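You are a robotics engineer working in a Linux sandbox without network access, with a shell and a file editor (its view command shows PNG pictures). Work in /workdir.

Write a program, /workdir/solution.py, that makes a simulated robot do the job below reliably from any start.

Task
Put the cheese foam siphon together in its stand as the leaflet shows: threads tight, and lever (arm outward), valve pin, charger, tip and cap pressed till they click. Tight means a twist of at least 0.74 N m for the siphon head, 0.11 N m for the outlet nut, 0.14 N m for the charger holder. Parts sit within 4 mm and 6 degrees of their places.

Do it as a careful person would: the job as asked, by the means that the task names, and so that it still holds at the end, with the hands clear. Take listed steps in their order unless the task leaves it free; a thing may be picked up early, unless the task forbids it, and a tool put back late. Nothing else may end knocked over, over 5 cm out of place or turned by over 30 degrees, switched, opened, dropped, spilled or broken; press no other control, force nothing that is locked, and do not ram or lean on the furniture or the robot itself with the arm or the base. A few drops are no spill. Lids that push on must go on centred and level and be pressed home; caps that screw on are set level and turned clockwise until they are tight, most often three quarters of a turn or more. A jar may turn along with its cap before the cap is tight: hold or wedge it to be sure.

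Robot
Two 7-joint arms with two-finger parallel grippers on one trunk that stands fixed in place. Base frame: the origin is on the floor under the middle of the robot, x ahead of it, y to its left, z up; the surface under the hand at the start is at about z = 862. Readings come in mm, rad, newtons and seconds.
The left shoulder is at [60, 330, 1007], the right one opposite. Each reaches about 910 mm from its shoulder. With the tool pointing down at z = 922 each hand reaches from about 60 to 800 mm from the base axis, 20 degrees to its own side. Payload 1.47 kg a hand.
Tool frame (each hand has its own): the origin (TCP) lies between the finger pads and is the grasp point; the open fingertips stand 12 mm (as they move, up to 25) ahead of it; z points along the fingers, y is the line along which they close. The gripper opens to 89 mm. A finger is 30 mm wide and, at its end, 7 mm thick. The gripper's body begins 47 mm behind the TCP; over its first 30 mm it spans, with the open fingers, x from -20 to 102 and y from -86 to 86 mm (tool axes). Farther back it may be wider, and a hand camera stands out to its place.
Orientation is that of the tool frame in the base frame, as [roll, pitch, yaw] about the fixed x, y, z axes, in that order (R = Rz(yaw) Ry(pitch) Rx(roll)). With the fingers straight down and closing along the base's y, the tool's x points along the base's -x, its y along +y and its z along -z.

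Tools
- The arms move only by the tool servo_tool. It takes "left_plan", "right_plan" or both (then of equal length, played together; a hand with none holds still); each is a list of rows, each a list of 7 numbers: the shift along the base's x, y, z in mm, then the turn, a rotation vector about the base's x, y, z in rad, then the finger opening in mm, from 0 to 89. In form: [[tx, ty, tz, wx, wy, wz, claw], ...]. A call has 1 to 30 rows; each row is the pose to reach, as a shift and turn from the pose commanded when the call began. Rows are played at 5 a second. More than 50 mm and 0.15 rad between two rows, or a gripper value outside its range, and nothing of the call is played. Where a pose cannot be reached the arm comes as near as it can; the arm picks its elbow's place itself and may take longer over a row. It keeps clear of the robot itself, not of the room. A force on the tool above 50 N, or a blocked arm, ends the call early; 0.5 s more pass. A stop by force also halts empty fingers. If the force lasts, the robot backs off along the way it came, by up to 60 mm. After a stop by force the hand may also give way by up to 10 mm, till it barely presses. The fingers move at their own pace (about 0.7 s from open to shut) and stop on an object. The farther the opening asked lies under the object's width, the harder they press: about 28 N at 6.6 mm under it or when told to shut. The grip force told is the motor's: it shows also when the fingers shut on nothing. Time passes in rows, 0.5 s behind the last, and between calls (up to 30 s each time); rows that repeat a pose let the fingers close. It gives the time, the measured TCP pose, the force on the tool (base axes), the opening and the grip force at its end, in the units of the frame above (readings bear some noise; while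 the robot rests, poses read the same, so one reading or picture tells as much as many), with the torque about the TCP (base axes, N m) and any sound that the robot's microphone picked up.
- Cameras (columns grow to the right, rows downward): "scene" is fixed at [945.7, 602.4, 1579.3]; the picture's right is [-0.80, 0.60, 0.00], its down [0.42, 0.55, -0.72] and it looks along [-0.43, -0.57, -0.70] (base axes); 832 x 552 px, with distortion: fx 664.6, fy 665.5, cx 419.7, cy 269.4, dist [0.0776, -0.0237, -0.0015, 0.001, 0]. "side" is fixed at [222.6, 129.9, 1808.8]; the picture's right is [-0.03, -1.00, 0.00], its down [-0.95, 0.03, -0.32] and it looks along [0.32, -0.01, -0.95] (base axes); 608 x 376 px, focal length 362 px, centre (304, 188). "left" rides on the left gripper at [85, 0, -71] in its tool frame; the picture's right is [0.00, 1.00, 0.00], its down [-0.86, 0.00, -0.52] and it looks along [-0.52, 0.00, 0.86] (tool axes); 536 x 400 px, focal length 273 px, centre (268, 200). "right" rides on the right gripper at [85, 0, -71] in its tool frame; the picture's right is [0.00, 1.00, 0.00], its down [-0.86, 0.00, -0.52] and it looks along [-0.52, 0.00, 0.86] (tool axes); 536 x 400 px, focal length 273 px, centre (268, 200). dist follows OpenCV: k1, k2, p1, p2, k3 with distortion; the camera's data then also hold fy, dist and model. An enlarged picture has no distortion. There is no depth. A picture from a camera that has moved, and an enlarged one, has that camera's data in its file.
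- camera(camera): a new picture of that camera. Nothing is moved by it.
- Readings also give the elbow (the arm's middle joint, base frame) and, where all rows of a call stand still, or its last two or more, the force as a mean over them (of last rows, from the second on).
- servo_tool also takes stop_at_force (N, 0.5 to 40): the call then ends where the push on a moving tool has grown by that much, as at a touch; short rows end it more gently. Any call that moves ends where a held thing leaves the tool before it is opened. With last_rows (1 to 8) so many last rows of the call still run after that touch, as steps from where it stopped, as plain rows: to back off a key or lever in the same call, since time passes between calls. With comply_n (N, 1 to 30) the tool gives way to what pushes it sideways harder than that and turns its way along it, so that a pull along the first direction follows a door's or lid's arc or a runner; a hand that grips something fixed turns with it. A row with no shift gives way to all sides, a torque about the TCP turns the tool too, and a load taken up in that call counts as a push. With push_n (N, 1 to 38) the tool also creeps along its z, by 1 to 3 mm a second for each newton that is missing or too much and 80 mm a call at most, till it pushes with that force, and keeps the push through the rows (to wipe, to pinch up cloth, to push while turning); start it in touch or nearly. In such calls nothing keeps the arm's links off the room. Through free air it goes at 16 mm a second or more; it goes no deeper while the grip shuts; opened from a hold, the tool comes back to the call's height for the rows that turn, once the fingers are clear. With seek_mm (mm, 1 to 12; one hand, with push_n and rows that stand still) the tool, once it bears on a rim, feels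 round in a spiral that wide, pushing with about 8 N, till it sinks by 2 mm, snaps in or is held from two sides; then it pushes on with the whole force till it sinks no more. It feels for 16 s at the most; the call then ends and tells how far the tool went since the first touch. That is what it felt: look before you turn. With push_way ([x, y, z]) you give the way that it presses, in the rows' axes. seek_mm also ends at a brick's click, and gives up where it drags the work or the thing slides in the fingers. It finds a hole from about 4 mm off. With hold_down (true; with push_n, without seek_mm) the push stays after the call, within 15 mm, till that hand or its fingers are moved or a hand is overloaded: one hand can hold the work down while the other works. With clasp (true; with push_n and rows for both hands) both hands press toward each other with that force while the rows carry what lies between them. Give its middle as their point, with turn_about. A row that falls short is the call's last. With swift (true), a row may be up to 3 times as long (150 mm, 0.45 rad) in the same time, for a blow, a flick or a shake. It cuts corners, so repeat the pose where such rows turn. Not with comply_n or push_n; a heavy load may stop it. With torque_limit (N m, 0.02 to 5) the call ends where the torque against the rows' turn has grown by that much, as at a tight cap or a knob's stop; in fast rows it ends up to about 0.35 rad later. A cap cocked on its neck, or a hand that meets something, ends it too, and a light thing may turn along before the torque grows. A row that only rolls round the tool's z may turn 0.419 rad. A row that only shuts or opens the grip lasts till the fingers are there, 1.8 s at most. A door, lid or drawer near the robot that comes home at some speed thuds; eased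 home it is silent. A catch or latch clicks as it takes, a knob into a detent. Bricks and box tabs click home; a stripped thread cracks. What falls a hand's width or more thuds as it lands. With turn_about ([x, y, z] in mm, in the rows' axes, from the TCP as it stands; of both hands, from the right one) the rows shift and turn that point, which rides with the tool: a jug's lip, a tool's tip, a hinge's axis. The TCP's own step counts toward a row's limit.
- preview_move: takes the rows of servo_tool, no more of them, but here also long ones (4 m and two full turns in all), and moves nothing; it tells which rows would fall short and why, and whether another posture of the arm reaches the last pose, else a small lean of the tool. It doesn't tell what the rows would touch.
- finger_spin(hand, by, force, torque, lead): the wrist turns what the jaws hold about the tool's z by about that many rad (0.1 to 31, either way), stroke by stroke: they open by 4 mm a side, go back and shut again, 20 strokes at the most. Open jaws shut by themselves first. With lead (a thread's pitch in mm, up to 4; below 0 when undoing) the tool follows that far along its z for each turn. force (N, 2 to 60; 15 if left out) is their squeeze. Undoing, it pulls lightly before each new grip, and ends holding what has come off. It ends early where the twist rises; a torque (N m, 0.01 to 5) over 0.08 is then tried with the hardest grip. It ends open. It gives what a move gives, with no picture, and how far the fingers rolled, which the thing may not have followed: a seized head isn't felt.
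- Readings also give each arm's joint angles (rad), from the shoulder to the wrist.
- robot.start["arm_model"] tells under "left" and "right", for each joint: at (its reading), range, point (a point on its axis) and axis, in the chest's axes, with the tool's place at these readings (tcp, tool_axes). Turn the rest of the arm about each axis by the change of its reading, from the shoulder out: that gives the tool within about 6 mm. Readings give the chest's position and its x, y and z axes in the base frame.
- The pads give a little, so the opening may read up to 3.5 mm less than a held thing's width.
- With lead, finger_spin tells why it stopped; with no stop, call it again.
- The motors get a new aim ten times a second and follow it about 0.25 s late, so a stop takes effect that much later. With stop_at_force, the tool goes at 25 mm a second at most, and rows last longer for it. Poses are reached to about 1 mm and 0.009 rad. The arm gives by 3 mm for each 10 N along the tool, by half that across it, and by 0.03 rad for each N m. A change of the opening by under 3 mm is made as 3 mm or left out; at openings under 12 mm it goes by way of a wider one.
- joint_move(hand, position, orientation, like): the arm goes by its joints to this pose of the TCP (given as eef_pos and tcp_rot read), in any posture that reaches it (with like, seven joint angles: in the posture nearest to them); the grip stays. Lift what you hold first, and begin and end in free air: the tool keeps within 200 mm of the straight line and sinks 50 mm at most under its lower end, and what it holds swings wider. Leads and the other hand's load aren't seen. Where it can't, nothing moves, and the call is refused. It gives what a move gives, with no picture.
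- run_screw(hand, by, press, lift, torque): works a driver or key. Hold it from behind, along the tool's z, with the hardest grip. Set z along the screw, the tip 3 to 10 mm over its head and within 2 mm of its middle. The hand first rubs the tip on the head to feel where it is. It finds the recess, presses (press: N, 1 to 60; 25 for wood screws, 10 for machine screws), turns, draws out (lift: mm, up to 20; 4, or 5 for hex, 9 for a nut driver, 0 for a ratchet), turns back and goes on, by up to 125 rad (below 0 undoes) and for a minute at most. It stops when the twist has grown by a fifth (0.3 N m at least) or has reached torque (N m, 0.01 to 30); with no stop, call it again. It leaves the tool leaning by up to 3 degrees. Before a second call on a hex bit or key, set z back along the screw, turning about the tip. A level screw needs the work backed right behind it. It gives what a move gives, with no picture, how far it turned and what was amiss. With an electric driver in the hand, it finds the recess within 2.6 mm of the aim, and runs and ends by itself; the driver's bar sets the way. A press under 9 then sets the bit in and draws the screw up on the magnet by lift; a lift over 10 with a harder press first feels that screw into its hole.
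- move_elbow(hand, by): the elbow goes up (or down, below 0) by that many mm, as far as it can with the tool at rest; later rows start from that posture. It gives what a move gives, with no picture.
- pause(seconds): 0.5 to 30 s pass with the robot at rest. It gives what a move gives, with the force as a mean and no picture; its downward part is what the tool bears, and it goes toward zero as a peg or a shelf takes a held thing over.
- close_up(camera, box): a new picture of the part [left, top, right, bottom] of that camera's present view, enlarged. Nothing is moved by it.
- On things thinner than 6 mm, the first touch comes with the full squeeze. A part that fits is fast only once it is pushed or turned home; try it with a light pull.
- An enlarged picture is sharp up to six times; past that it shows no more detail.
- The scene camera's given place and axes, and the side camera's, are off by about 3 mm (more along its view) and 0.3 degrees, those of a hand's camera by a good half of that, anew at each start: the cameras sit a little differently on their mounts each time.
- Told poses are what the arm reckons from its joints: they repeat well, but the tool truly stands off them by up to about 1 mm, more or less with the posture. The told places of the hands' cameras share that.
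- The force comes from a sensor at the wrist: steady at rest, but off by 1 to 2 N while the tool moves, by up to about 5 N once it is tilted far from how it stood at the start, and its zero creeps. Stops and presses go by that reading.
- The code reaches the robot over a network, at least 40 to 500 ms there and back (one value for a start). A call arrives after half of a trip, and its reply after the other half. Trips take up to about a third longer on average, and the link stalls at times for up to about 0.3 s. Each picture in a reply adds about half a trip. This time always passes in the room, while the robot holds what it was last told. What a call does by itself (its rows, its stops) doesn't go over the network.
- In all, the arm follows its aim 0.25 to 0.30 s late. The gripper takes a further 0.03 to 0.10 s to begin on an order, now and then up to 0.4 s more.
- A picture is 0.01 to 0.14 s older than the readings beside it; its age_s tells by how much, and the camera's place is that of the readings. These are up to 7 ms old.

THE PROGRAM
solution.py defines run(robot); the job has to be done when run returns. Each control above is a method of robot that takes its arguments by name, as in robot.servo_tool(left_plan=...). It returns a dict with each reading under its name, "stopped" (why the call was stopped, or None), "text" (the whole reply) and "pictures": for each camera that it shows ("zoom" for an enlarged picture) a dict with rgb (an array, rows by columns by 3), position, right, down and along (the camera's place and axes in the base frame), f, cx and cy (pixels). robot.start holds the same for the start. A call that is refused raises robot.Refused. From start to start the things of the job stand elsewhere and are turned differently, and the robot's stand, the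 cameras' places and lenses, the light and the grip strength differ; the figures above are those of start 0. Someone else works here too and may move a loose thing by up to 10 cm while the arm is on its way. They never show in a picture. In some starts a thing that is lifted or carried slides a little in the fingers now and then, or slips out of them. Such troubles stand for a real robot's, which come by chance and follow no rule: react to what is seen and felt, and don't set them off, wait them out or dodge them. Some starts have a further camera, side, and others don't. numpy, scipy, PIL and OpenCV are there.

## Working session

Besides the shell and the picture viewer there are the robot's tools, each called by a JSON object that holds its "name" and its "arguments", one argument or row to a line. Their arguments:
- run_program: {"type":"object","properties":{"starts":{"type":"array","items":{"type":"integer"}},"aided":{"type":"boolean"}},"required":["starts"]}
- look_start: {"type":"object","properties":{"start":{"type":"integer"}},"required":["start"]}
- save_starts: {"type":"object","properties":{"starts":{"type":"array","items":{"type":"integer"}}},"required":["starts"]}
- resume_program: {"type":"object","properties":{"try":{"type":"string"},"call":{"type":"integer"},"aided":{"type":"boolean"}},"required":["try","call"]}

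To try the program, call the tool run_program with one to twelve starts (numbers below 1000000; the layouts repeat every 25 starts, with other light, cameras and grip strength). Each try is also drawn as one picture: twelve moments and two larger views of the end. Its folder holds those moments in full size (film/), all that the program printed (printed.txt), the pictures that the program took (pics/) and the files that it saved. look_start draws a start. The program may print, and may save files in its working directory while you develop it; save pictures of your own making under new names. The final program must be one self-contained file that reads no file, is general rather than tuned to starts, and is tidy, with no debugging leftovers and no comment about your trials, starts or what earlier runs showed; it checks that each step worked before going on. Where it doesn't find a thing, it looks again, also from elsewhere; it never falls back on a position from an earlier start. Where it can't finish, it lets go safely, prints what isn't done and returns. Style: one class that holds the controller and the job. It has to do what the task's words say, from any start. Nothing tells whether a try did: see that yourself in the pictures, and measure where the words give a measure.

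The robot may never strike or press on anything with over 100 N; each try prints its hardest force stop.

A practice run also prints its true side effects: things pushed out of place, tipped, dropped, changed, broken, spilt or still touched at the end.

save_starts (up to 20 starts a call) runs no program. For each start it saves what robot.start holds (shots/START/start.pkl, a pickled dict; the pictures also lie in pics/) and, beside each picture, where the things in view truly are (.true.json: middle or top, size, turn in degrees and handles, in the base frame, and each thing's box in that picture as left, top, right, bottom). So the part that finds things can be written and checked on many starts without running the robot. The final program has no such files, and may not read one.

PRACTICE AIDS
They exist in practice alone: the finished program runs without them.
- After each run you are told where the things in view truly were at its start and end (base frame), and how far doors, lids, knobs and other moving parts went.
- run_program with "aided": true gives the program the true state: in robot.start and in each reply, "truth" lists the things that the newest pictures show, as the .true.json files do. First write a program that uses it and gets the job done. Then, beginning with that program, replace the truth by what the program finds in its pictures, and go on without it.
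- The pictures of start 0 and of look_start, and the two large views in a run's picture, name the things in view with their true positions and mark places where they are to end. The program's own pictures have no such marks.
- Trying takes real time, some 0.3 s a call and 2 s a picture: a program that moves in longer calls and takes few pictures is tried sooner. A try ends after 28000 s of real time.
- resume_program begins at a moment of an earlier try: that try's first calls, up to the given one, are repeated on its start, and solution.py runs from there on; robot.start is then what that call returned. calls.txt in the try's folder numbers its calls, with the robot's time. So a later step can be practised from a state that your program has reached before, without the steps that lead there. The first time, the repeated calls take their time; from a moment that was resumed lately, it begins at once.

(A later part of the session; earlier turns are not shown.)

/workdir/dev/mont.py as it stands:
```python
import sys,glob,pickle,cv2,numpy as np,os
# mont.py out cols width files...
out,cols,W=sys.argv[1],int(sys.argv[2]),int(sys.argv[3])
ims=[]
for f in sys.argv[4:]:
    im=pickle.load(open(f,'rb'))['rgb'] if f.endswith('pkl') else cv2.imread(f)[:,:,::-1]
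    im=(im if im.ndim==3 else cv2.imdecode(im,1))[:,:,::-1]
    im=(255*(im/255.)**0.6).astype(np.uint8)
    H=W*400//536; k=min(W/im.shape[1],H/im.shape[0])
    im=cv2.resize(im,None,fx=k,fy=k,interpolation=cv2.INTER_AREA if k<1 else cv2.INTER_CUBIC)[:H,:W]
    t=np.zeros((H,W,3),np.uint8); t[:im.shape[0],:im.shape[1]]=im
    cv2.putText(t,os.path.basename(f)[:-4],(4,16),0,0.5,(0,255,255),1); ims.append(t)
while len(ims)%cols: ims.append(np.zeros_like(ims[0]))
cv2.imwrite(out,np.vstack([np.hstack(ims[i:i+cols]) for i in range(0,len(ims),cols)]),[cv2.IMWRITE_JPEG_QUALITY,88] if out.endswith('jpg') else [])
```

{"name": "run_program", "arguments": {
  "starts": [4,15,18,6],
  "aided": true
}}

```text
start 4: the program ran to its end; ended at 73 s after 52 calls; force stops 0; side effects: none; picture: runs/008_start4/film.png
truly, at the start (base frame, mm): siphon stand middle [390.0, -50.0, 881.0], turned -90.0 degrees; siphon bottle middle [277.0, 100.0, 934.0], turned 89.0 degrees; neck sieve middle [425.0, 180.0, 871.0], turned 136.0 degrees; head gasket middle [367.0, 109.0, 867.0], turned 169.0 degrees; siphon head middle [257.0, 7.0, 884.0], turned 109.0 degrees; siphon lever middle [520.0, 52.0, 868.0], turned -67.0 degrees; brass valve pin middle [310.0, -23.0, 866.0], turned 170.0 degrees; outlet nut middle [256.0, -269.0, 873.0], turned 179.0 degrees; gas charger middle [513.0, -82.0, 871.0], turned -152.0 degrees; charger holder middle [296.0, -110.0, 875.0], turned 92.0 degrees; foam tip middle [543.0, -188.0, 871.0], turned -111.0 degrees; tip cap middle [373.0, -188.0, 871.0], turned 40.0 degrees; small drying block middle [473.0, -250.0, 878.0], turned -90.0 degrees; leaflet middle [707.0, -65.0, 983.0], turned -91.0 degrees
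truly, at the end (base frame, mm): siphon stand middle [390.0, -50.0, 881.0], turned -90.0 degrees; siphon bottle middle [277.0, 100.0, 934.0], turned 89.0 degrees; neck sieve middle [425.0, 180.0, 871.0], turned 136.0 degrees; head gasket middle [367.0, 109.0, 867.0], turned 169.0 degrees; siphon head middle [257.0, 7.0, 884.0], turned 109.0 degrees; siphon lever middle [520.0, 52.0, 868.0], turned -67.0 degrees; brass valve pin middle [310.0, -23.0, 866.0], turned 170.0 degrees; outlet nut middle [256.0, -269.0, 873.0], turned 179.0 degrees; gas charger middle [513.0, -82.0, 871.0], turned -152.0 degrees; charger holder middle [296.0, -110.0, 875.0], turned 92.0 degrees; foam tip middle [543.0, -188.0, 871.0], turned -111.0 degrees; tip cap middle [373.0, -188.0, 871.0], turned 40.0 degrees; small drying block middle [473.0, -250.0, 878.0], turned -90.0 degrees; leaflet middle [707.0, -65.0, 983.0], turned -91.0 degrees
 [ 520. -216. 1018.] q [ 0.3 -0.3 -0.   2.4 -0.3  0.6 -2.5] 
real 98 s, in calls 72 s, pictures 30

start 15: the program ran to its end; ended at 111 s after 88 calls; force stops 0; side effects: none; picture: runs/008_start15/film.png
truly, at the start (base frame, mm): siphon stand middle [694.0, 209.0, 881.0], turned 2.0 degrees; siphon bottle middle [813.0, 92.0, 934.0], turned -77.0 degrees; neck sieve middle [539.0, -39.0, 871.0], turned 59.0 degrees; head gasket middle [551.0, 84.0, 867.0], turned -136.0 degrees; siphon head middle [632.0, 17.0, 884.0], turned -77.0 degrees; siphon lever middle [282.0, -63.0, 874.0], turned -70.0 degrees; brass valve pin middle [376.0, -22.0, 866.0], turned 86.0 degrees; outlet nut middle [509.0, 33.0, 873.0], turned 155.0 degrees; gas charger middle [332.0, -71.0, 871.0], turned -99.0 degrees; charger holder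 middle [466.0, -72.0, 875.0], turned -46.0 degrees; foam tip middle [387.0, -121.0, 871.0], turned 127.0 degrees; tip cap middle [755.0, -7.0, 871.0], turned -167.0 degrees; small drying block middle [476.0, -193.0, 878.0], turned -135.0 degrees
truly, at the end (base frame, mm): siphon stand middle [694.0, 209.0, 881.0], turned 2.0 degrees; siphon bottle middle [813.0, 92.0, 934.0], turned -77.0 degrees; neck sieve middle [539.0, -39.0, 871.0], turned 59.0 degrees; head gasket middle [551.0, 84.0, 867.0], turned -136.0 degrees; siphon head middle [632.0, 17.0, 884.0], turned -77.0 degrees; siphon lever middle [282.0, -63.0, 874.0], turned -70.0 degrees; brass valve pin middle [376.0, -22.0, 866.0], turned 86.0 degrees; outlet nut middle [509.0, 33.0, 873.0], turned 155.0 degrees; gas charger middle [332.0, -71.0, 871.0], turned -99.0 degrees; charger holder middle [466.0, -72.0, 875.0], turned -46.0 degrees; foam tip middle [387.0, -121.0, 871.0], turned 127.0 degrees; tip cap middle [755.0, -7.0, 871.0], turned -167.0 degrees; small drying block middle [476.0, -193.0, 878.0], turned -135.0 degrees; leaflet middle [785.0, -236.0, 983.0], turned -127.0 degrees
 491. -173.  959.] q [ 0.8  0.   0.   2.4 -1.4  1.3  2.4] 
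real 320 s, in calls 110 s, pictures 58

start 18: the program ran to its end; ended at 107 s after 72 calls; force stops 0; side effects: none; picture: runs/008_start18/film.png
truly, at the start (base frame, mm): siphon stand middle [537.0, -18.0, 881.0], turned -94.0 degrees; siphon bottle middle [430.0, 227.0, 934.0], turned -11.0 degrees; neck sieve middle [553.0, 118.0, 871.0], turned -81.0 degrees; head gasket middle [474.0, 117.0, 867.0], turned -37.0 degrees; siphon head middle [616.0, 224.0, 884.0], turned -59.0 degrees; siphon lever middle [748.0, 6.0, 856.0], turned -37.0 degrees; brass valve pin middle [520.0, -112.0, 866.0], turned 47.0 degrees; outlet nut middle [448.0, -250.0, 873.0], turned -148.0 degrees; gas charger middle [451.0, -116.0, 871.0], turned -175.0 degrees; charger holder middle [663.0, 12.0, 875.0], turned -20.0 degrees; foam tip middle [686.0, -292.0, 871.0], turned 155.0 degrees; tip cap middle [435.0, -39.0, 871.0], turned 145.0 degrees; small drying block middle [623.0, -200.0, 878.0], turned -90.0 degrees
truly, at the end (base frame, mm): siphon stand middle [537.0, -18.0, 881.0], turned -94.0 degrees; siphon bottle middle [430.0, 227.0, 934.0], turned -11.0 degrees; neck sieve middle [553.0, 118.0, 871.0], turned -81.0 degrees; head gasket middle [474.0, 117.0, 867.0], turned -37.0 degrees; siphon head middle [616.0, 224.0, 884.0], turned -59.0 degrees; siphon lever middle [748.0, 6.0, 856.0], turned -37.0 degrees; brass valve pin middle [520.0, -112.0, 866.0], turned 47.0 degrees; outlet nut middle [448.0, -250.0, 873.0], turned -148.0 degrees; gas charger middle [451.0, -116.0, 871.0], turned -175.0 degrees; charger holder middle [663.0, 12.0, 875.0], turned -20.0 degrees; foam tip middle [686.0, -292.0, 871.0], turned 155.0 degrees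; tip cap middle [435.0, -39.0, 871.0], turned 145.0 degrees; small drying block middle [623.0, -200.0, 878.0], turned -90.0 degrees; leaflet middle [849.0, -82.0, 983.0], turned -91.0 degrees
 687. -234. 1021.] q [-0.6  0.4  0.9  1.6 -0.5  0.9 -2.6] 
real 155 s, in calls 103 s, pictures 46

start 6: the program ran to its end; ended at 76 s after 57 calls; force stops 0; side effects: none; picture: runs/008_start6/film.png
truly, at the start (base frame, mm): siphon stand middle [445.0, 1.0, 881.0], turned -31.0 degrees; siphon bottle middle [732.0, -44.0, 934.0], turned -9.0 degrees; neck sieve middle [669.0, -139.0, 871.0], turned -133.0 degrees; head gasket middle [525.0, -85.0, 867.0], turned 46.0 degrees; siphon head middle [667.0, 37.0, 884.0], turned -17.0 degrees; siphon lever middle [624.0, -107.0, 868.0], turned -151.0 degrees; brass valve pin middle [557.0, -52.0, 866.0], turned 143.0 degrees; outlet nut middle [625.0, -223.0, 873.0], turned -78.0 degrees; gas charger middle [642.0, -342.0, 859.0], turned -42.0 degrees; charger holder middle [430.0, -204.0, 875.0], turned 112.0 degrees; foam tip middle [350.0, -203.0, 871.0], turned 137.0 degrees; tip cap middle [605.0, -25.0, 871.0], turned -54.0 degrees; small drying block middle [476.0, -264.0, 878.0], turned -135.0 degrees
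truly, at the end (base frame, mm): siphon stand middle [445.0, 1.0, 881.0], turned -31.0 degrees; siphon bottle middle [732.0, -44.0, 934.0], turned -9.0 degrees; neck sieve middle [669.0, -139.0, 871.0], turned -133.0 degrees; head gasket middle [525.0, -85.0, 867.0], turned 46.0 degrees; siphon head middle [667.0, 37.0, 884.0], turned -17.0 degrees; siphon lever middle [624.0, -107.0, 868.0], turned -151.0 degrees; brass valve pin middle [557.0, -52.0, 866.0], turned 143.0 degrees; outlet nut middle [625.0, -223.0, 873.0], turned -78.0 degrees; gas charger middle [642.0, -342.0, 859.0], turned -42.0 degrees; charger holder middle [430.0, -204.0, 875.0], turned 112.0 degrees; foam tip middle [350.0, -203.0, 871.0], turned 137.0 degrees; tip cap middle [605.0, -25.0, 871.0], turned -54.0 degrees; small drying block middle [476.0, -264.0, 878.0], turned -135.0 degrees; leaflet middle [811.0, -308.0, 983.0], turned -131.0 degrees
[ 520. -287.  973.] q [ 0.3 -0.3  0.   2.6 -1.9  0.7  1.7] 
real 109 s, in calls 80 s, pictures 35
```

```bash
cd /workdir && for n in 4 15 18 6; do echo == $n; grep -v '^#' runs/008_start$n/printed.txt | cut -c1-150 | grep -v '^ *$'; done; python3 dev/mont.py tmp/m.jpg 2 900 runs/008_start4/*above* runs/008_start18/*above*
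```

```text
== 4
True [392. -60. 862.] 0.0
   seen stand v7 worth 0.69 score 0.69 shown 1.00 [390.9 -49.2 880.5] err [ 0.9  0.8 -0.5] tilt 0/0
   seen block v8 worth 0.48 score 0.48 shown 1.00 [ 472.4 -248.4  877.3] err [-0.6  1.6 -1. ] tilt 0/0
   seen bottle v9 worth 0.72 score 0.72 shown 1.00 [278.2 100.9 935.5] err [1.2 0.9 1.4] tilt 0/0
   seen head v10 worth 0.61 score 0.61 shown 1.00 [258.3   8.3 884.8] err [1.3 1.3 0.9] tilt 0/0
   seen sieve v11 worth 0.67 score 0.67 shown 1.00 [426.  181.3 871.2] err [1.  1.3 0.2] tilt 0/0
   seen gasket v12 worth 0.92 score 0.92 shown 1.00 [367.9 109.8 868. ] err [0.9 0.8 1. ] tilt 0/0
   seen holder v13 worth 0.57 score 0.57 shown 1.00 [ 294.7 -108.2  875.5] err [-1.3  1.8  0.5] tilt 90/90
   seen charger v14 worth 0.79 score 0.79 shown 1.00 [512.1 -79.5 873.7] err [-0.   3.   2.7] tilt 90/90
   seen cap v15 worth 0.72 score 0.72 shown 1.00 [ 374.6 -189.2  868.9] err [ 1.6 -1.2 -2.1] tilt 0/0
   seen pin v16 worth 0.61 score 0.61 shown 1.00 [310.6 -22.5 864.5] err [ 0.6  0.5 -1.5] tilt 90/90
   seen nut v17 worth 0.64 score 0.64 shown 1.00 [ 253.7 -266.9  870.1] err [-2.3  2.1 -2.9] tilt 90/90
   seen tip v18 worth 0.74 score 0.74 shown 1.00 [ 541.4 -186.4  871.1] err [-1.6  1.6  0.1] tilt 90/90
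   seen lever v19 worth 0.79 score 0.79 shown 1.00 [522.   52.4 865.1] err [ 3.1  0.8 -2.9] tilt 93/93
hunt True
   seen leaflet v21 worth 0.63 score 0.63 shown 0.93 [679.3 -64.4 980.7] err [-29.6   0.5  -1.5] tilt 37/0
   seen stand v22 worth 0.52 score 0.52 shown 1.00 [390.5 -49.1 880.4] err [ 0.5  0.9 -0.6] tilt 0/0
   seen stand v23 worth 0.57 score 0.57 shown 1.00 [388.8 -48.5 880.1] err [-1.2  1.5 -0.9] tilt 0/0
   seen stand v24 worth 0.61 score 0.61 shown 1.00 [389.3 -49.5 880.9] err [-0.7  0.5 -0.1] tilt 0/0
   seen stand v25 worth 0.58 score 0.58 shown 1.00 [389.5 -47.8 880.1] err [-0.5  2.2 -0.9] tilt 0/0
calib True [ 0.85  0.23 -0.39] err [-0.5  1.2 -0.1] tilt 0/0
   seen stand v26 worth 0.54 score 0.54 shown 1.00 [389.7 -48.7 880.1] err [-0.3  1.3 -0.9] tilt 0/0
   seen stand v27 worth 0.53 score 0.53 shown 1.00 [389.3 -49.3 879.3] err [-0.7  0.7 -1.7] tilt 0/0
   seen stand v28 worth 0.49 score 0.49 shown 1.00 [388.6 -50.1 880.3] err [-1.4 -0.1 -0.7] tilt 0/0
   seen stand v29 worth 0.57 score 0.57 shown 1.00 [388.4 -48.  880.3] err [-1.6  2.  -0.7] tilt 0/0
calib True [-0.47 -0.13 -1.27] err [-0.6  0.8 -0. ] tilt 0/0
real 98 s, in calls 72 s, pictures 30
== 15
True [551.92   8.49 862.  ] -45.00000000000001
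   seen stand v7 worth 0.53 score 0.53 shown 1.00 [692.  209.7 878.1] err [-2.   0.7 -2.9] tilt 0/0
   seen block v8 worth 0.49 score 0.49 shown 1.00 [ 478.6 -195.7  879.6] err [ 2.6 -2.7  1.4] tilt 0/0
   seen bottle v9 worth 0.50 score 0.50 shown 1.00 [809.   92.5 935.2] err [-4.   0.5  1.1] tilt 0/0
   seen head v10 worth 0.55 score 0.55 shown 1.00 [630.1  17.3 884.1] err [-1.9  0.3  0.2] tilt 0/0
   seen sieve v11 worth 0.83 score 0.83 shown 1.00 [537.2 -38.4 871.2] err [-1.8  0.6  0.2] tilt 0/0
   seen gasket v12 worth 0.76 score 0.76 shown 1.00 [548.4  83.7 865.8] err [-2.6 -0.3 -1.2] tilt 1/0
   seen holder v13 worth 0.72 score 0.72 shown 1.00 [468.1 -74.5 875.7] err [ 2.1 -2.5  0.7] tilt 89/90
   seen charger v14 worth 0.75 score 0.75 shown 1.00 [335.3 -72.4 870.5] err [ 2.2 -1.3 -0.5] tilt 91/90
   seen cap v15 worth 0.71 score 0.71 shown 1.00 [754.7 -11.  859.6] err [ -0.3  -4.  -11.4] tilt 0/0
   seen pin v16 worth 0.56 score 0.56 shown 1.00 [371.9 -22.2 863.7] err [-4.1 -0.2 -2.3] tilt 90/90
   seen nut v17 worth 0.70 score 0.75 shown 1.00 [511.5  30.5 873.8] err [ 2.5 -2.5  0.8] tilt 91/90
   seen tip v18 worth 0.78 score 0.78 shown 1.00 [ 389.  -122.5  873. ] err [ 2.  -1.5  2. ] tilt 91/90
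   NOT seen lever v22 worth 0.21 score 0.86 shown 0.15 [466.3 124.1 867.8] err [183.2 187.7  -6.3] tilt 90/145
   seen lever v24 worth 0.37 score 0.45 shown 0.50 [514.8  27.5 885. ] err [233.   91.1  12.1] tilt 135/145
hunt True
   seen leaflet v30 worth 0.47 score 0.47 shown 0.93 [ 763.6 -200.2  979.3] err [-22.8  37.1  -2.9] tilt 38/0
   seen stand v35 worth 0.46 score 0.46 shown 1.00 [692.9 207.2 879.9] err [-1.1 -1.8 -1.1] tilt 0/0
   seen stand v42 worth 0.39 score 0.39 shown 1.00 [694.  210.8 880.3] err [ 0.   1.8 -0.7] tilt 0/0
   seen stand v46 worth 0.52 score 0.52 shown 1.00 [693.9 208.1 880.5] err [-0.1 -0.9 -0.5] tilt 0/0
   seen stand v47 worth 0.50 score 0.50 shown 1.00 [692.  210.5 879.4] err [-2.   1.5 -1.6] tilt 0/0
calib True [ 1.28 -1.06 -1.09] err [-1.   0.2 -0. ] tilt 0/0
   seen stand v48 worth 0.60 score 0.60 shown 1.00 [690.5 210.5 882.6] err [-3.5  1.5  1.6] tilt 0/0
   seen stand v49 worth 0.48 score 0.48 shown 1.00 [692.5 210.9 884.2] err [-1.5  1.9  3.2] tilt 0/0
   seen stand v50 worth 0.51 score 0.51 shown 1.00 [689.9 212.8 883. ] err [-4.1  3.8  2. ] tilt 0/0
   seen stand v53 worth 0.48 score 0.48 shown 1.00 [689.5 212.8 882.7] err [-4.5  3.8  1.7] tilt 0/0
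calib True [ 0.91 -0.58  3.02] err [-1.6  3.7  0.1] tilt 0/0
real 320 s, in calls 110 s, pictures 58
== 18
True [536.  -8. 862.] 0.0
   seen stand v7 worth 0.69 score 0.69 shown 1.00 [534.3 -21.6 879.2] err [-2.7 -3.6 -1.8] tilt 0/0
   seen block v8 worth 0.45 score 0.45 shown 1.00 [ 620.9 -202.3  878.1] err [-2.1 -2.3 -0.2] tilt 0/0
   seen bottle v13 worth 0.71 score 0.71 shown 1.00 [428.8 223.5 934.5] err [-1.2 -3.5  0.4] tilt 0/0
   seen head v14 worth 0.59 score 0.59 shown 1.00 [614.4 221.2 883.1] err [-1.6 -2.8 -0.9] tilt 0/0
   seen sieve v15 worth 0.79 score 0.79 shown 1.00 [550.7 114.9 870.8] err [-2.3 -3.1 -0.2] tilt 0/0
   seen gasket v16 worth 0.79 score 0.79 shown 1.00 [472.1 114.6 866.1] err [-1.9 -2.4 -0.9] tilt 1/0
   seen holder v17 worth 0.57 score 0.57 shown 1.00 [661.1   9.3 874.1] err [-1.9 -2.7 -0.9] tilt 90/90
   seen charger v18 worth 0.76 score 0.76 shown 1.00 [ 447.6 -118.5  871.9] err [-2.4 -2.4  0.9] tilt 91/90
   seen cap v19 worth 0.72 score 0.72 shown 1.00 [431.3 -45.2 863.9] err [-3.7 -6.2 -7.1] tilt 0/0
   seen pin v20 worth 0.67 score 0.67 shown 0.78 [ 517.3 -111.8  869.1] err [-2.7  0.2  3.1] tilt 93/90
   seen nut v21 worth 0.59 score 0.59 shown 1.00 [ 445.1 -253.8  871.7] err [-2.9 -3.8 -1.3] tilt 91/90
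   NOT seen tip v25 worth 0.28 score 0.34 shown 0.51 [581.6 -34.7 870.1] err [-104.4  257.3   -0.9] tilt 86/90
   seen lever v29 worth 0.31 score 0.49 shown 0.38 [355.8 298.7 867.3] err [-392.1  294.    11.3] tilt 94/93
   seen tip v32 worth 0.50 score 0.50 shown 1.00 [763.1 110.7 859.4] err [ 77.1 402.7 -11.6] tilt 88/90
hunt True
   seen leaflet v34 worth 0.49 score 0.60 shown 0.97 [831.5 -82.3 975.6] err [-19.4  -0.4  -6.6] tilt 36/0
   seen stand v35 worth 0.54 score 0.54 shown 1.00 [535.8 -19.5 879.2] err [-1.2 -1.5 -1.8] tilt 0/0
   seen stand v36 worth 0.62 score 0.62 shown 1.00 [536.5 -22.4 880. ] err [-0.5 -4.4 -1. ] tilt 0/0
   seen stand v37 worth 0.55 score 0.55 shown 1.00 [538.4 -18.3 880.8] err [ 1.4 -0.3 -0.2] tilt 0/0
   seen stand v38 worth 0.54 score 0.54 shown 1.00 [537.4 -20.2 878.4] err [ 0.4 -2.2 -2.6] tilt 0/0
calib True [-0.58 -0.65 -2.34] err [-0.7 -2.   0.1] tilt 0/0
   seen stand v39 worth 0.49 score 0.49 shown 1.00 [534.  -18.4 882. ] err [-3.  -0.4  1. ] tilt 0/0
   seen stand v42 worth 0.48 score 0.48 shown 1.00 [536.  -21.4 882.3] err [-1.  -3.4  1.3] tilt 0/0
   seen stand v44 worth 0.55 score 0.55 shown 1.00 [536.9 -17.5 881.3] err [-0.1  0.5  0.3] tilt 0/0
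   seen stand v45 worth 0.54 score 0.54 shown 1.00 [535.  -22.  881.3] err [-2.  -4.   0.3] tilt 0/0
calib True [0.79 2.   0.8 ] err [-1.1 -1.7 -0. ] tilt 0/0
real 155 s, in calls 103 s, pictures 46
== 6
True [551.92 -70.71 862.  ] -45.00000000000001
   seen stand v7 worth 0.60 score 0.60 shown 1.00 [443.5  -1.4 880.8] err [-1.5 -2.4 -0.2] tilt 0/0
   seen block v8 worth 0.50 score 0.50 shown 1.00 [ 476.3 -266.1  877.6] err [ 0.3 -2.1 -0.7] tilt 0/0
   seen bottle v9 worth 0.60 score 0.60 shown 1.00 [731.2 -45.1 935.6] err [-0.8 -1.1  1.5] tilt 0/0
   seen head v10 worth 0.64 score 0.64 shown 1.00 [664.7  35.1 884. ] err [-2.3 -1.9  0.1] tilt 0/0
   seen sieve v11 worth 0.83 score 0.83 shown 1.00 [ 667.7 -140.6  870.9] err [-1.3 -1.6 -0.1] tilt 0/0
   seen gasket v12 worth 0.82 score 0.82 shown 1.00 [525.4 -86.7 866.6] err [ 0.4 -1.7 -0.4] tilt 1/0
   seen holder v13 worth 0.52 score 0.52 shown 1.00 [ 429.8 -206.3  874.8] err [-0.2 -2.3 -0.2] tilt 90/90
   seen charger v14 worth 0.34 score 0.34 shown 0.72 [ 497.1 -213.7  871.7] err [-145.6  127.5   12.7] tilt 91/90
   seen cap v19 worth 0.72 score 0.72 shown 1.00 [605.1 -24.7 866.3] err [ 0.1  0.3 -4.7] tilt 0/0
   seen pin v20 worth 0.63 score 0.63 shown 1.00 [556.2 -53.3 864.6] err [-0.8 -1.3 -1.4] tilt 90/90
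   seen nut v21 worth 0.59 score 0.59 shown 1.00 [ 624.8 -226.1  872.5] err [-0.2 -3.1 -0.5] tilt 90/90
   seen tip v22 worth 0.61 score 0.61 shown 1.00 [ 347.8 -205.9  861.7] err [-2.2 -2.9 -9.3] tilt 85/90
   seen lever v23 worth 0.69 score 0.69 shown 1.00 [ 623.4 -110.6  863.5] err [-0.1 -4.8 -4.5] tilt 93/93
hunt True
   seen leaflet v25 worth 0.31 score 0.47 shown 0.98 [ 805.5 -299.5  978.9] err [-6.7  9.9 -3.3] tilt 37/0
   seen stand v27 worth 0.67 score 0.67 shown 1.00 [445.8  -0.2 880.6] err [ 0.8 -1.2 -0.4] tilt 0/0
   seen stand v28 worth 0.61 score 0.61 shown 1.00 [444.1   0.8 879.6] err [-0.9 -0.2 -1.4] tilt 0/0
   seen stand v29 worth 0.52 score 0.52 shown 1.00 [444.7   0.8 879.3] err [-0.3 -0.2 -1.7] tilt 0/0
   seen stand v30 worth 0.58 score 0.58 shown 1.00 [445.3   0.5 882. ] err [ 0.3 -0.5  1. ] tilt 0/0
calib True [-0.72 -0.04 -0.92] err [-0.1 -0.7 -0. ] tilt 0/0
   seen stand v31 worth 0.55 score 0.55 shown 1.00 [443.9   0.  881.2] err [-1.1 -1.   0.2] tilt 0/0
   seen stand v32 worth 0.60 score 0.60 shown 1.00 [445.5  -0.2 881.9] err [ 0.5 -1.2  0.9] tilt 0/0
   seen stand v33 worth 0.65 score 0.65 shown 1.00 [444.8   1.6 881.7] err [-0.2  0.6  0.7] tilt 0/0
   seen stand v34 worth 0.60 score 0.60 shown 1.00 [443.6   1.  878.8] err [-1.4  0.  -2.2] tilt 0/0
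calib True [0.75 0.76 0.04] err [-0.4 -0.4  0. ] tilt 0/0
real 109 s, in calls 80 s, pictures 35
```

View /workdir/tmp/m.jpg

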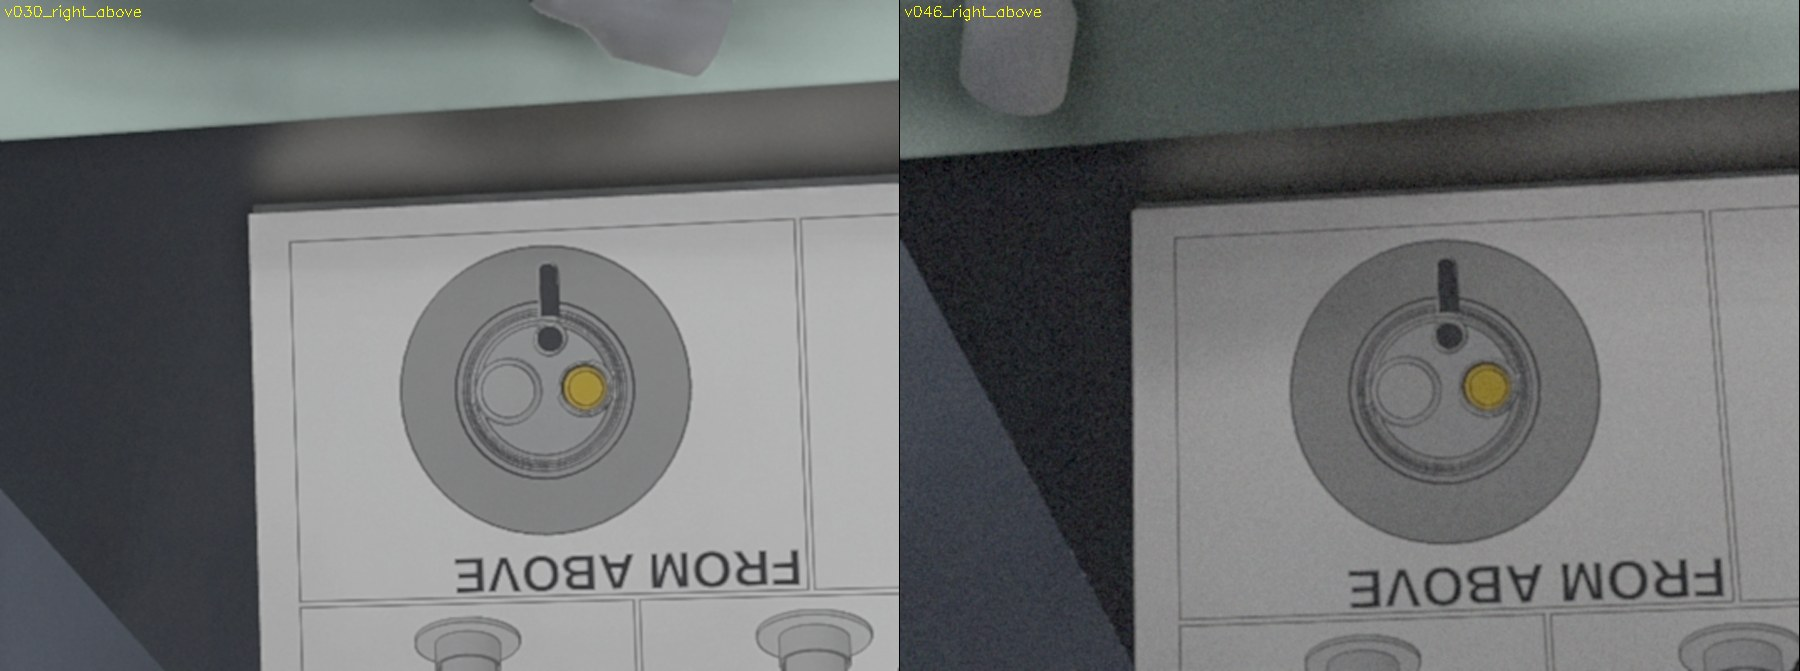

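```bash
cd /workdir && ls && ls src dev runs && wc -l src/*.py dev/*.py && cat dev/mk
```

```text
__pycache__
dev
pics
runs
shots
solution.py
src
start0
tmp
dev:
e1.py
e2.py
e3.py
e4.py
hook.py
lib0.py
mk
mont.py
off.py
rect.py
sol.py
soldev.py
t_all.py
t_col.py
t_fing.py
t_fit.py
t_guess.py
t_mount.py
t_ref.py
t_rz.py

runs:
002_start2
003_start4
004_start4
005_start4
006_start15
006_start18
007_start0
007_start13
007_start14
007_start17
007_start19
007_start2
007_start6
007_start7
008_start15
008_start18
008_start4
008_start6

src:
0_head.py
1_init.py
2_plan.py
3_see.py
4_fit.py
5_find.py
9_run.py
   231 src/0_head.py
    54 src/1_init.py
   246 src/2_plan.py
   123 src/3_see.py
   167 src/4_fit.py
   217 src/5_find.py
     3 src/9_run.py
    40 dev/e1.py
    33 dev/e2.py
    30 dev/e3.py
    15 dev/e4.py
    62 dev/hook.py
   141 dev/lib0.py
    14 dev/mont.py
    31 dev/off.py
    24 dev/rect.py
  1041 dev/sol.py
  1103 dev/soldev.py
    23 dev/t_all.py
    24 dev/t_col.py
    18 dev/t_fing.py
    16 dev/t_fit.py
    16 dev/t_guess.py
    21 dev/t_mount.py
    65 dev/t_ref.py
    31 dev/t_rz.py
  3789 total
#!/bin/bash
# mk [experiment]: build solution.py (with dev hooks if an experiment is named)
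cd /workdir; cat src/*.py > dev/sol.py
if [ -n "$1" ]; then cat dev/sol.py dev/hook.py dev/$1.py > solution.py; else cp dev/sol.py solution.py; fi
cat dev/sol.py dev/hook.py > dev/soldev.py
python3 -m py_compile solution.py && date
```

```bash
cd /workdir && cat src/0_head.py src/1_init.py
```

```text
"""Puts the cheese foam siphon together in its stand.

Units are mm, rad and newtons. A pose is a 4 x 4 matrix, in the base frame unless said otherwise.
A part's own frame has its origin in the middle of its foot, with z up as it sits in the siphon.
"""
import heapq
import itertools
import operator

import cv2
import numpy as np
from scipy.spatial.transform import Rotation

X, Y, Z = np.eye(3)
HANDS = ("left", "right")
OTHER = {"left": "right", "right": "left"}
WORTH = operator.itemgetter("worth")

# The arm's links with all joints at zero; the left arm counts every other joint the other way round.
UPPER_ARM = np.array([52.5, 0, 293.0])
FOREARM = np.array([-77.5, 0, 342.5])
WRIST = np.array([-76.0, 0, 246.8])
JOINT_SIGNS = {"left": np.array([-1, 1, -1, 1, -1, 1, -1]), "right": np.ones(7)}

MAT_Z = 862.0
TABLE_Z = 850.0
MAT_HALF = np.array([187.5, 330.0])
LEAFLET_LEAN = 0.64

# Turned shapes: (radius, height, colour of the face that begins there), from the foot's middle outward.
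PROFILES = {
    "stand": [(0, 0, "steel"), (59.7, 0, "steel"), (59.7, 7.1, "steel"), (58.6, 8.9, "steel"), (36.6, 8.9, "steel"),
              (36.6, 38, "steel"), (33.6, 38, "steel"), (32.2, 36.4, "steel"), (32.2, 9.5, "steel"), (0, 9.5, None)],
    "bottle": [(0, 0, None), (25, 0, None), (30.85, 4.8, None), (30.85, 112.4, None), (21.85, 128.3, None),
               (21.85, 145.2, "steel"), (18.75, 145.2, "steel"), (18.75, 20, "steel"), (0, 20, None)],
    "sieve": [(0, 0, None), (15, 0, "white"), (17.6, 3, "white"), (17.6, 14, "white"), (21.5, 14, "white"),
              (21.5, 18, "white"), (15, 18, "steel"), (15, 3.1, "steel"), (0, 3.1, None)],
    "gasket": [(10.4, 0, "red"), (13, 0, "red"), (14.5, 1.5, "red"), (14.5, 6, "red"), (21.4, 6, "red"),
               (21.4, 10, "red"), (10.4, 10, "red"), (10.4, 0, None)],
    "head": [(0, 15, "steel"), (22.5, 15, "steel"), (22.5, 0, "steel"), (28.8, 0, "steel"), (29.05, 4.2, "black"),
             (29.05, 23.9, "steel"), (28.95, 28.9, "steel"), (26.93, 32, "steel"), (0, 32, None)],
    "outlet": [(0, 0, None), (7.95, 0, "steel"), (7.95, 11.4, "steel"), (7.45, 11.9, "steel"), (5.3, 11.9, "steel"),
               (4.5, 11.2, "steel"), (4.5, 0, "steel"), (0, 0, None)],
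    "inlet": [(0, 0, None), (9.85, 0, "steel"), (9.85, 11.4, "steel"), (9.27, 11.9, "steel"), (5.6, 11.9, "steel"),
              (4.8, 11.2, "steel"), (4.8, 0, "steel"), (0, 0, None)],
    "peg": [(0, 0, None), (3, 0, "steel"), (3, 6, "steel"), (2, 7, "steel"), (0, 7, None)],
    "lever": [(0, 8, "black"), (3.9, 8, "black"), (3.9, 0, "black"), (7, 0, "black"), (7, 9.1, "black"),
              (6, 10.1, "black"), (0, 10.1, None)],
    "stub": [(0, 0, "black"), (4, 0, "black"), (4, 6.5, None)],
    "bend": [(4, 0, "black"), (4, 3, None)],
    "arm": [(0, 0, "black"), (4, 0, "black"), (4, 19, None)],
    "pin": [(0, 0, "brass"), (2.8, 0, "brass"), (3.85, 1, "brass"), (3.85, 4, None), (3.85, 5.9, "brass"),
            (3.85, 24.1, None), (3.85, 26, "brass"), (3.85, 29, "brass"), (2.8, 30, "brass"), (0, 30, None)],
    "nut": [(0, 33, "black"), (8.9, 33, "black"), (8.9, 0, "black"), (11.6, 0, "black"), (11.6, 34.1, "black"),
            (10.6, 36, "black"), (4.8, 36, "black"), (4.8, 43, "black"), (3.8, 44, "black"), (0, 44, None)],
    "charger": [(0, 0, "blue"), (3.1, 0, "blue"), (4.1, 0.9, "blue"), (4.1, 12.7, "blue"), (7.8, 20, "blue"),
                (8.9, 25, "blue"), (8.9, 56.8, "blue"), (6.8, 62.9, "blue"), (0, 65.2, None)],
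    "holder": [(0, 70, "black"), (11.5, 70, "black"), (11.5, 0, "steel"), (13.5, 0, "steel"),
               (13.5, 44.1, "black"), (13.8, 72, "steel"), (13.3, 74.3, "steel"), (11, 77, "steel"), (0, 77, None)],
    "tip": [(0, 8, None), (5.3, 8, None), (5.3, 0.8, None), (6.1, 0, "white"), (9.5, 0, "white"), (9.5, 16, "white"),
            (6, 22, "white"), (5, 31, "white"), (4, 33, "white"), (0, 33, None)],
    "cap": [(0, 10, None), (5.8, 10, None), (5.8, 0, "yellow"), (9, 0, "yellow"), (9, 15, "yellow"),
            (7, 18, "yellow"), (0, 18, None)],
    "post": [(0, 0, None), (7.5, 0, "blue"), (7.5, 19, "blue"), (3, 19, "blue"), (3, 27, "blue"), (0, 27, None)],
}
OUTLET = np.array([-17.0, 0, 32])
INLET = np.array([15.0, 0, 32])
PEG = np.array([-3.0, -21, 32])
ARM_END = np.array([28.1, 0, -18.1])
ARM_SLANT = -0.335

# Things that are more than one turned shape: (profile, where its foot is, its turn about y).
COMPOUNDS = {
    "head": [("head", (0, 0, 0), 0), ("outlet", OUTLET, 0), ("inlet", INLET, 0), ("peg", PEG, 0)],
    "lever": [("lever", (0, 0, 0), 0), ("stub", (8.5, 0, 6), 1.66), ("bend", (20.2, 0, 3.2), -0.96),
              ("arm", ARM_END, ARM_SLANT)],
    "block": [("post", (60, 6, 4), 0)],
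    "leaflet": [],
}
# Square shapes: (lowest corner, highest corner, colour).
BOXES = {
    "block": [((-85, -29, 0), (85, 29, 4), "blue"), ((-85, -16, 4), (25, 28, 14), "blue")],
    "leaflet": [((0, -210, 0), (3, 210, 325), "white")],
}
# Colours against the mat's, as logarithms of lightness, green and warmth: (usual value, usual spread).
SHADES = np.float32([(1 / 3, 1 / 3, 1 / 3), (-0.5, 1, -0.5), (1, 0, -1)])
COLOURS = {
    "steel": ((-0.5, -0.10, 0.0), (2.0, 0.06, 0.2)), "white": ((0.3, -0.09, 0.04), (1.0, 0.055, 0.15)),
    "black": ((-1.6, -0.07, -0.02), (1.0, 0.075, 0.25)), "red": ((-0.7, -0.56, 1.08), (1.5, 0.35, 0.7)),
    "brass": ((-0.8, 0.28, 1.05), (1.5, 0.35, 0.75)), "yellow": ((-0.4, 0.38, 1.4), (1.5, 0.45, 0.9)),
    "blue": ((-0.7, -0.08, -0.8), (1.5, 0.25, 0.5)),
}
FACETS = 48
STANDING = ("stand", "bottle", "sieve", "gasket", "head", "cap", "block")
PARTS = ("stand", "bottle", "sieve", "gasket", "head", "lever", "pin", "nut", "charger", "holder", "tip", "cap")


def unit(v):
    return v / (np.linalg.norm(v, axis=-1, keepdims=True) + 1e-12)


def dot(a, b):
    return np.sum(a * b, axis=-1)


def size(v):
    return np.linalg.norm(v, axis=-1)


def heading(azimuth, elevation=0.0):
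    azimuth, elevation = np.broadcast_arrays(azimuth, elevation)
    return np.stack([np.cos(azimuth) * np.cos(elevation), np.sin(azimuth) * np.cos(elevation), np.sin(elevation)], -1)


def bearing(v):
    return np.arctan2(v[..., 1], v[..., 0])


def wrap(angle):
    return (angle + np.pi) % (2 * np.pi) - np.pi


def circle(count):
    return np.arange(count) * 2 * np.pi / count


def grid(*axes):
    return [a.ravel() for a in np.meshgrid(*axes, indexing="ij")]


def evenly(weights, count):
    """Indices of so many samples, spread by their weights."""
    shares = np.sort(np.arange(count) * 0.618034 % 1)
    return np.searchsorted(np.cumsum(weights), shares * weights.sum())[:count * (len(weights) > 0)]


def shift(*v):
    """The pose(s) of a plain shift, given as one vector or as x, y and z."""
    v = np.asarray(v[0]) if len(v) == 1 else np.stack(np.broadcast_arrays(*v), -1)
    pose = np.tile(np.eye(4), v.shape[:-1] + (1, 1))
    pose[..., :3, 3] = v
    return pose


def turn(axis, angle=1.0):
    """The pose(s) of a plain turn by the rotation vector axis * angle."""
    vector = np.asarray(angle, float)[..., None] * axis
    pose = np.tile(np.eye(4), vector.shape[:-1] + (1, 1))
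    pose[..., :3, :3] = Rotation.from_rotvec(vector.reshape(-1, 3)).as_matrix().reshape(vector.shape + (3,))
    return pose


def inverse(pose):
    return np.linalg.inv(pose)


def place(pose):
    return pose[..., :3, 3]


def axis(pose, i=2):
    return pose[..., :3, i]


def carry(pose, points):
    """Points given in the pose's frame, in the frame around it."""
    return points @ np.swapaxes(pose[..., :3, :3], -1, -2) + (place(pose)[..., None, :] if np.ndim(points) > 1
                                                             else place(pose))


def twist(start, end):
    """The rotation vector that turns one pose's axes into another's."""
    return Rotation.from_matrix(end[:3, :3] @ start[:3, :3].T).as_rotvec()


def tip_ahead(opening):
    """How far the fingertips stand ahead of the TCP at this opening."""
    return np.sqrt(55.0 ** 2 - (opening / 2 - 9) ** 2) - 30.0


def hand_boxes(opening):
    """Boxes round the half of the hand on the tool's +y side, as (lowest corner, highest corner)."""
    y, z = opening / 2, tip_ahead(opening)
    return np.array([
        [(-15.5, y, z - 38), (15.5, y + 6.5, z)], [(-8.5, y, z - 45), (8.5, y + 13, z - 11.5)],
        [(-14, y + 1, z - 52), (14, y + 22, z - 38)], [(-14, y + 2, z - 75), (14, y + 38, z - 52)],
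        [(-12, 0, -98), (12, y + 46, -48)], [(-26, 0, -82), (26, 57, -44)], [(-42, 0, -165), (42, 62, -78)],
        [(-62, 0, -124), (-35, 22, -74)], [(67, 0, -106), (114, 17, -55)], [(38, 0, -135), (85, 10, -80)]])


def box_distance(points, boxes):
    """Signed distance of each point (rows) to each box (columns)."""
    gap = np.maximum(boxes[:, 0] - points[:, None], points[:, None] - boxes[:, 1])
    return size(np.maximum(gap, 0)) + np.minimum(gap.max(-1), 0)


def box_corners(boxes):
    return np.array([corner for box in boxes for corner in itertools.product(*zip(box[0], box[1]))], float)


def boxes_cut(points, eye, boxes):
    """Whether the line from each point to the eye passes through one of the boxes."""
    way = (eye - points + 1e-9)[:, None, None]
    reach = (boxes - points[:, None, None]) / way
    enter, leave = reach.min(2).max(-1), reach.max(2).min(-1)
    return (np.maximum(enter, 0.002) < np.minimum(leave, 1)).any(1)


def profile_cut(points, eye, profile):
    """Whether the line from each point to the eye passes through a face of the turned shape."""
    corners = np.array([corner[:2] for corner in profile], float)
    sides = np.diff(corners, axis=0)
    outward, upward = (unit(sides)[:, ::-1] * (1, -1)).T
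    start, way = points[:, None], unit(eye - points)[:, None]
    level = outward * corners[:-1, 0] + upward * (corners[:-1, 1] - start[..., 2])
    a = outward ** 2 * dot(way[..., :2], way[..., :2]) - (upward * way[..., 2]) ** 2 + 1e-12
    b = outward ** 2 * dot(start[..., :2], way[..., :2]) + upward * way[..., 2] * level
    c = outward ** 2 * dot(start[..., :2], start[..., :2]) - level ** 2
    far = (np.multiply.outer((1, -1), np.sqrt(np.maximum(b ** 2 - a * c, 0))) - b) / a
    hits = start + far[..., None] * way
    off = np.stack([size(hits[..., :2]), hits[..., 2]], -1) - corners[:-1]
    on_face = size(off - np.clip(dot(off, sides) / dot(sides, sides), 0, 1)[..., None] * sides) < 0.01
    return (on_face & (far > 0)).any((0, 2))


def displaced(pose, middle, change):
    """The pose after a shift (first three numbers) and a turn (last three) about a point of its own."""
    pivot = carry(pose, middle)
    return shift(pivot + change[:3]) @ turn(change[3:]) @ shift(-pivot) @ pose


class SiphonAssembler:
    """The controller of both arms and their cameras, and the job itself."""

    def __init__(self, robot):
        self.robot = robot
        self.state = dict(robot.start)
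        model = robot.start["arm_model"]
        self.shoulder = {h: np.add(robot.start["chest position"], model[h]["point"][0]) for h in HANDS}
        self.limits = {h: np.array(model[h]["range"]) for h in HANDS}
        self.claw = {h: 89.0 for h in HANDS}
        self.held = {h: None for h in HANDS}      # (part, its pose in the tool frame)
        self.poses = {}                           # of the things that are not in a hand
        self.built = []
        self.mat = None
        self.lenses = dict(robot.start["pictures"])
        self.mount = {h: inverse(self.tool(h)) @ self.camera_pose(self.lenses[h]) for h in HANDS}
        self.mount_error = {h: np.zeros(3) for h in HANDS}
        self.mat_colour = {}
        self.cache = {}

    # ------------------------------------------------------------------ readings and plain moves

    def command(self, control, **arguments):
        reply = getattr(self.robot, control)(**arguments)
        self.state.update(reply)
        return reply

    def tool(self, hand):
        pose = shift(self.state[hand + "_eef_pos"])
        pose[:3, :3] = Rotation.from_euler("xyz", self.state[hand + "_tcp_rot"]).as_matrix()
        return pose

    def joints(self, hand):
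        return np.array(self.state[hand + "_joint angles"])

    def opening(self, hand):
        return float(np.clip(self.state[hand + "_gripper_width"], 0, 89))

    def force(self, hand):
        return np.array(self.state[hand + "_contact_force"])

    def nudge(self, hand, by=(0, 0, 0), rotation=(0, 0, 0), claw=None, pace=30.0, rest=0, **options):
        """Shift and turn the tool along a straight line, by pace mm a row at most."""
        if claw is not None:
            self.claw[hand] = float(np.clip(claw, 0, 89))
        count = int(np.clip(np.ceil(max(size(by) / pace, size(rotation) / 0.12)), 1, 30 - rest))
        rows = [[float(v) for v in np.r_[by, rotation] * min(i + 1, count) / count] + [self.claw[hand]]
                for i in range(count + rest)]
        return self.command("servo_tool", **{hand + "_plan": rows}, **options)

    def slide(self, hand, goal, **options):
        now = self.tool(hand)
        return self.nudge(hand, place(goal) - place(now), twist(now, goal), **options)
```

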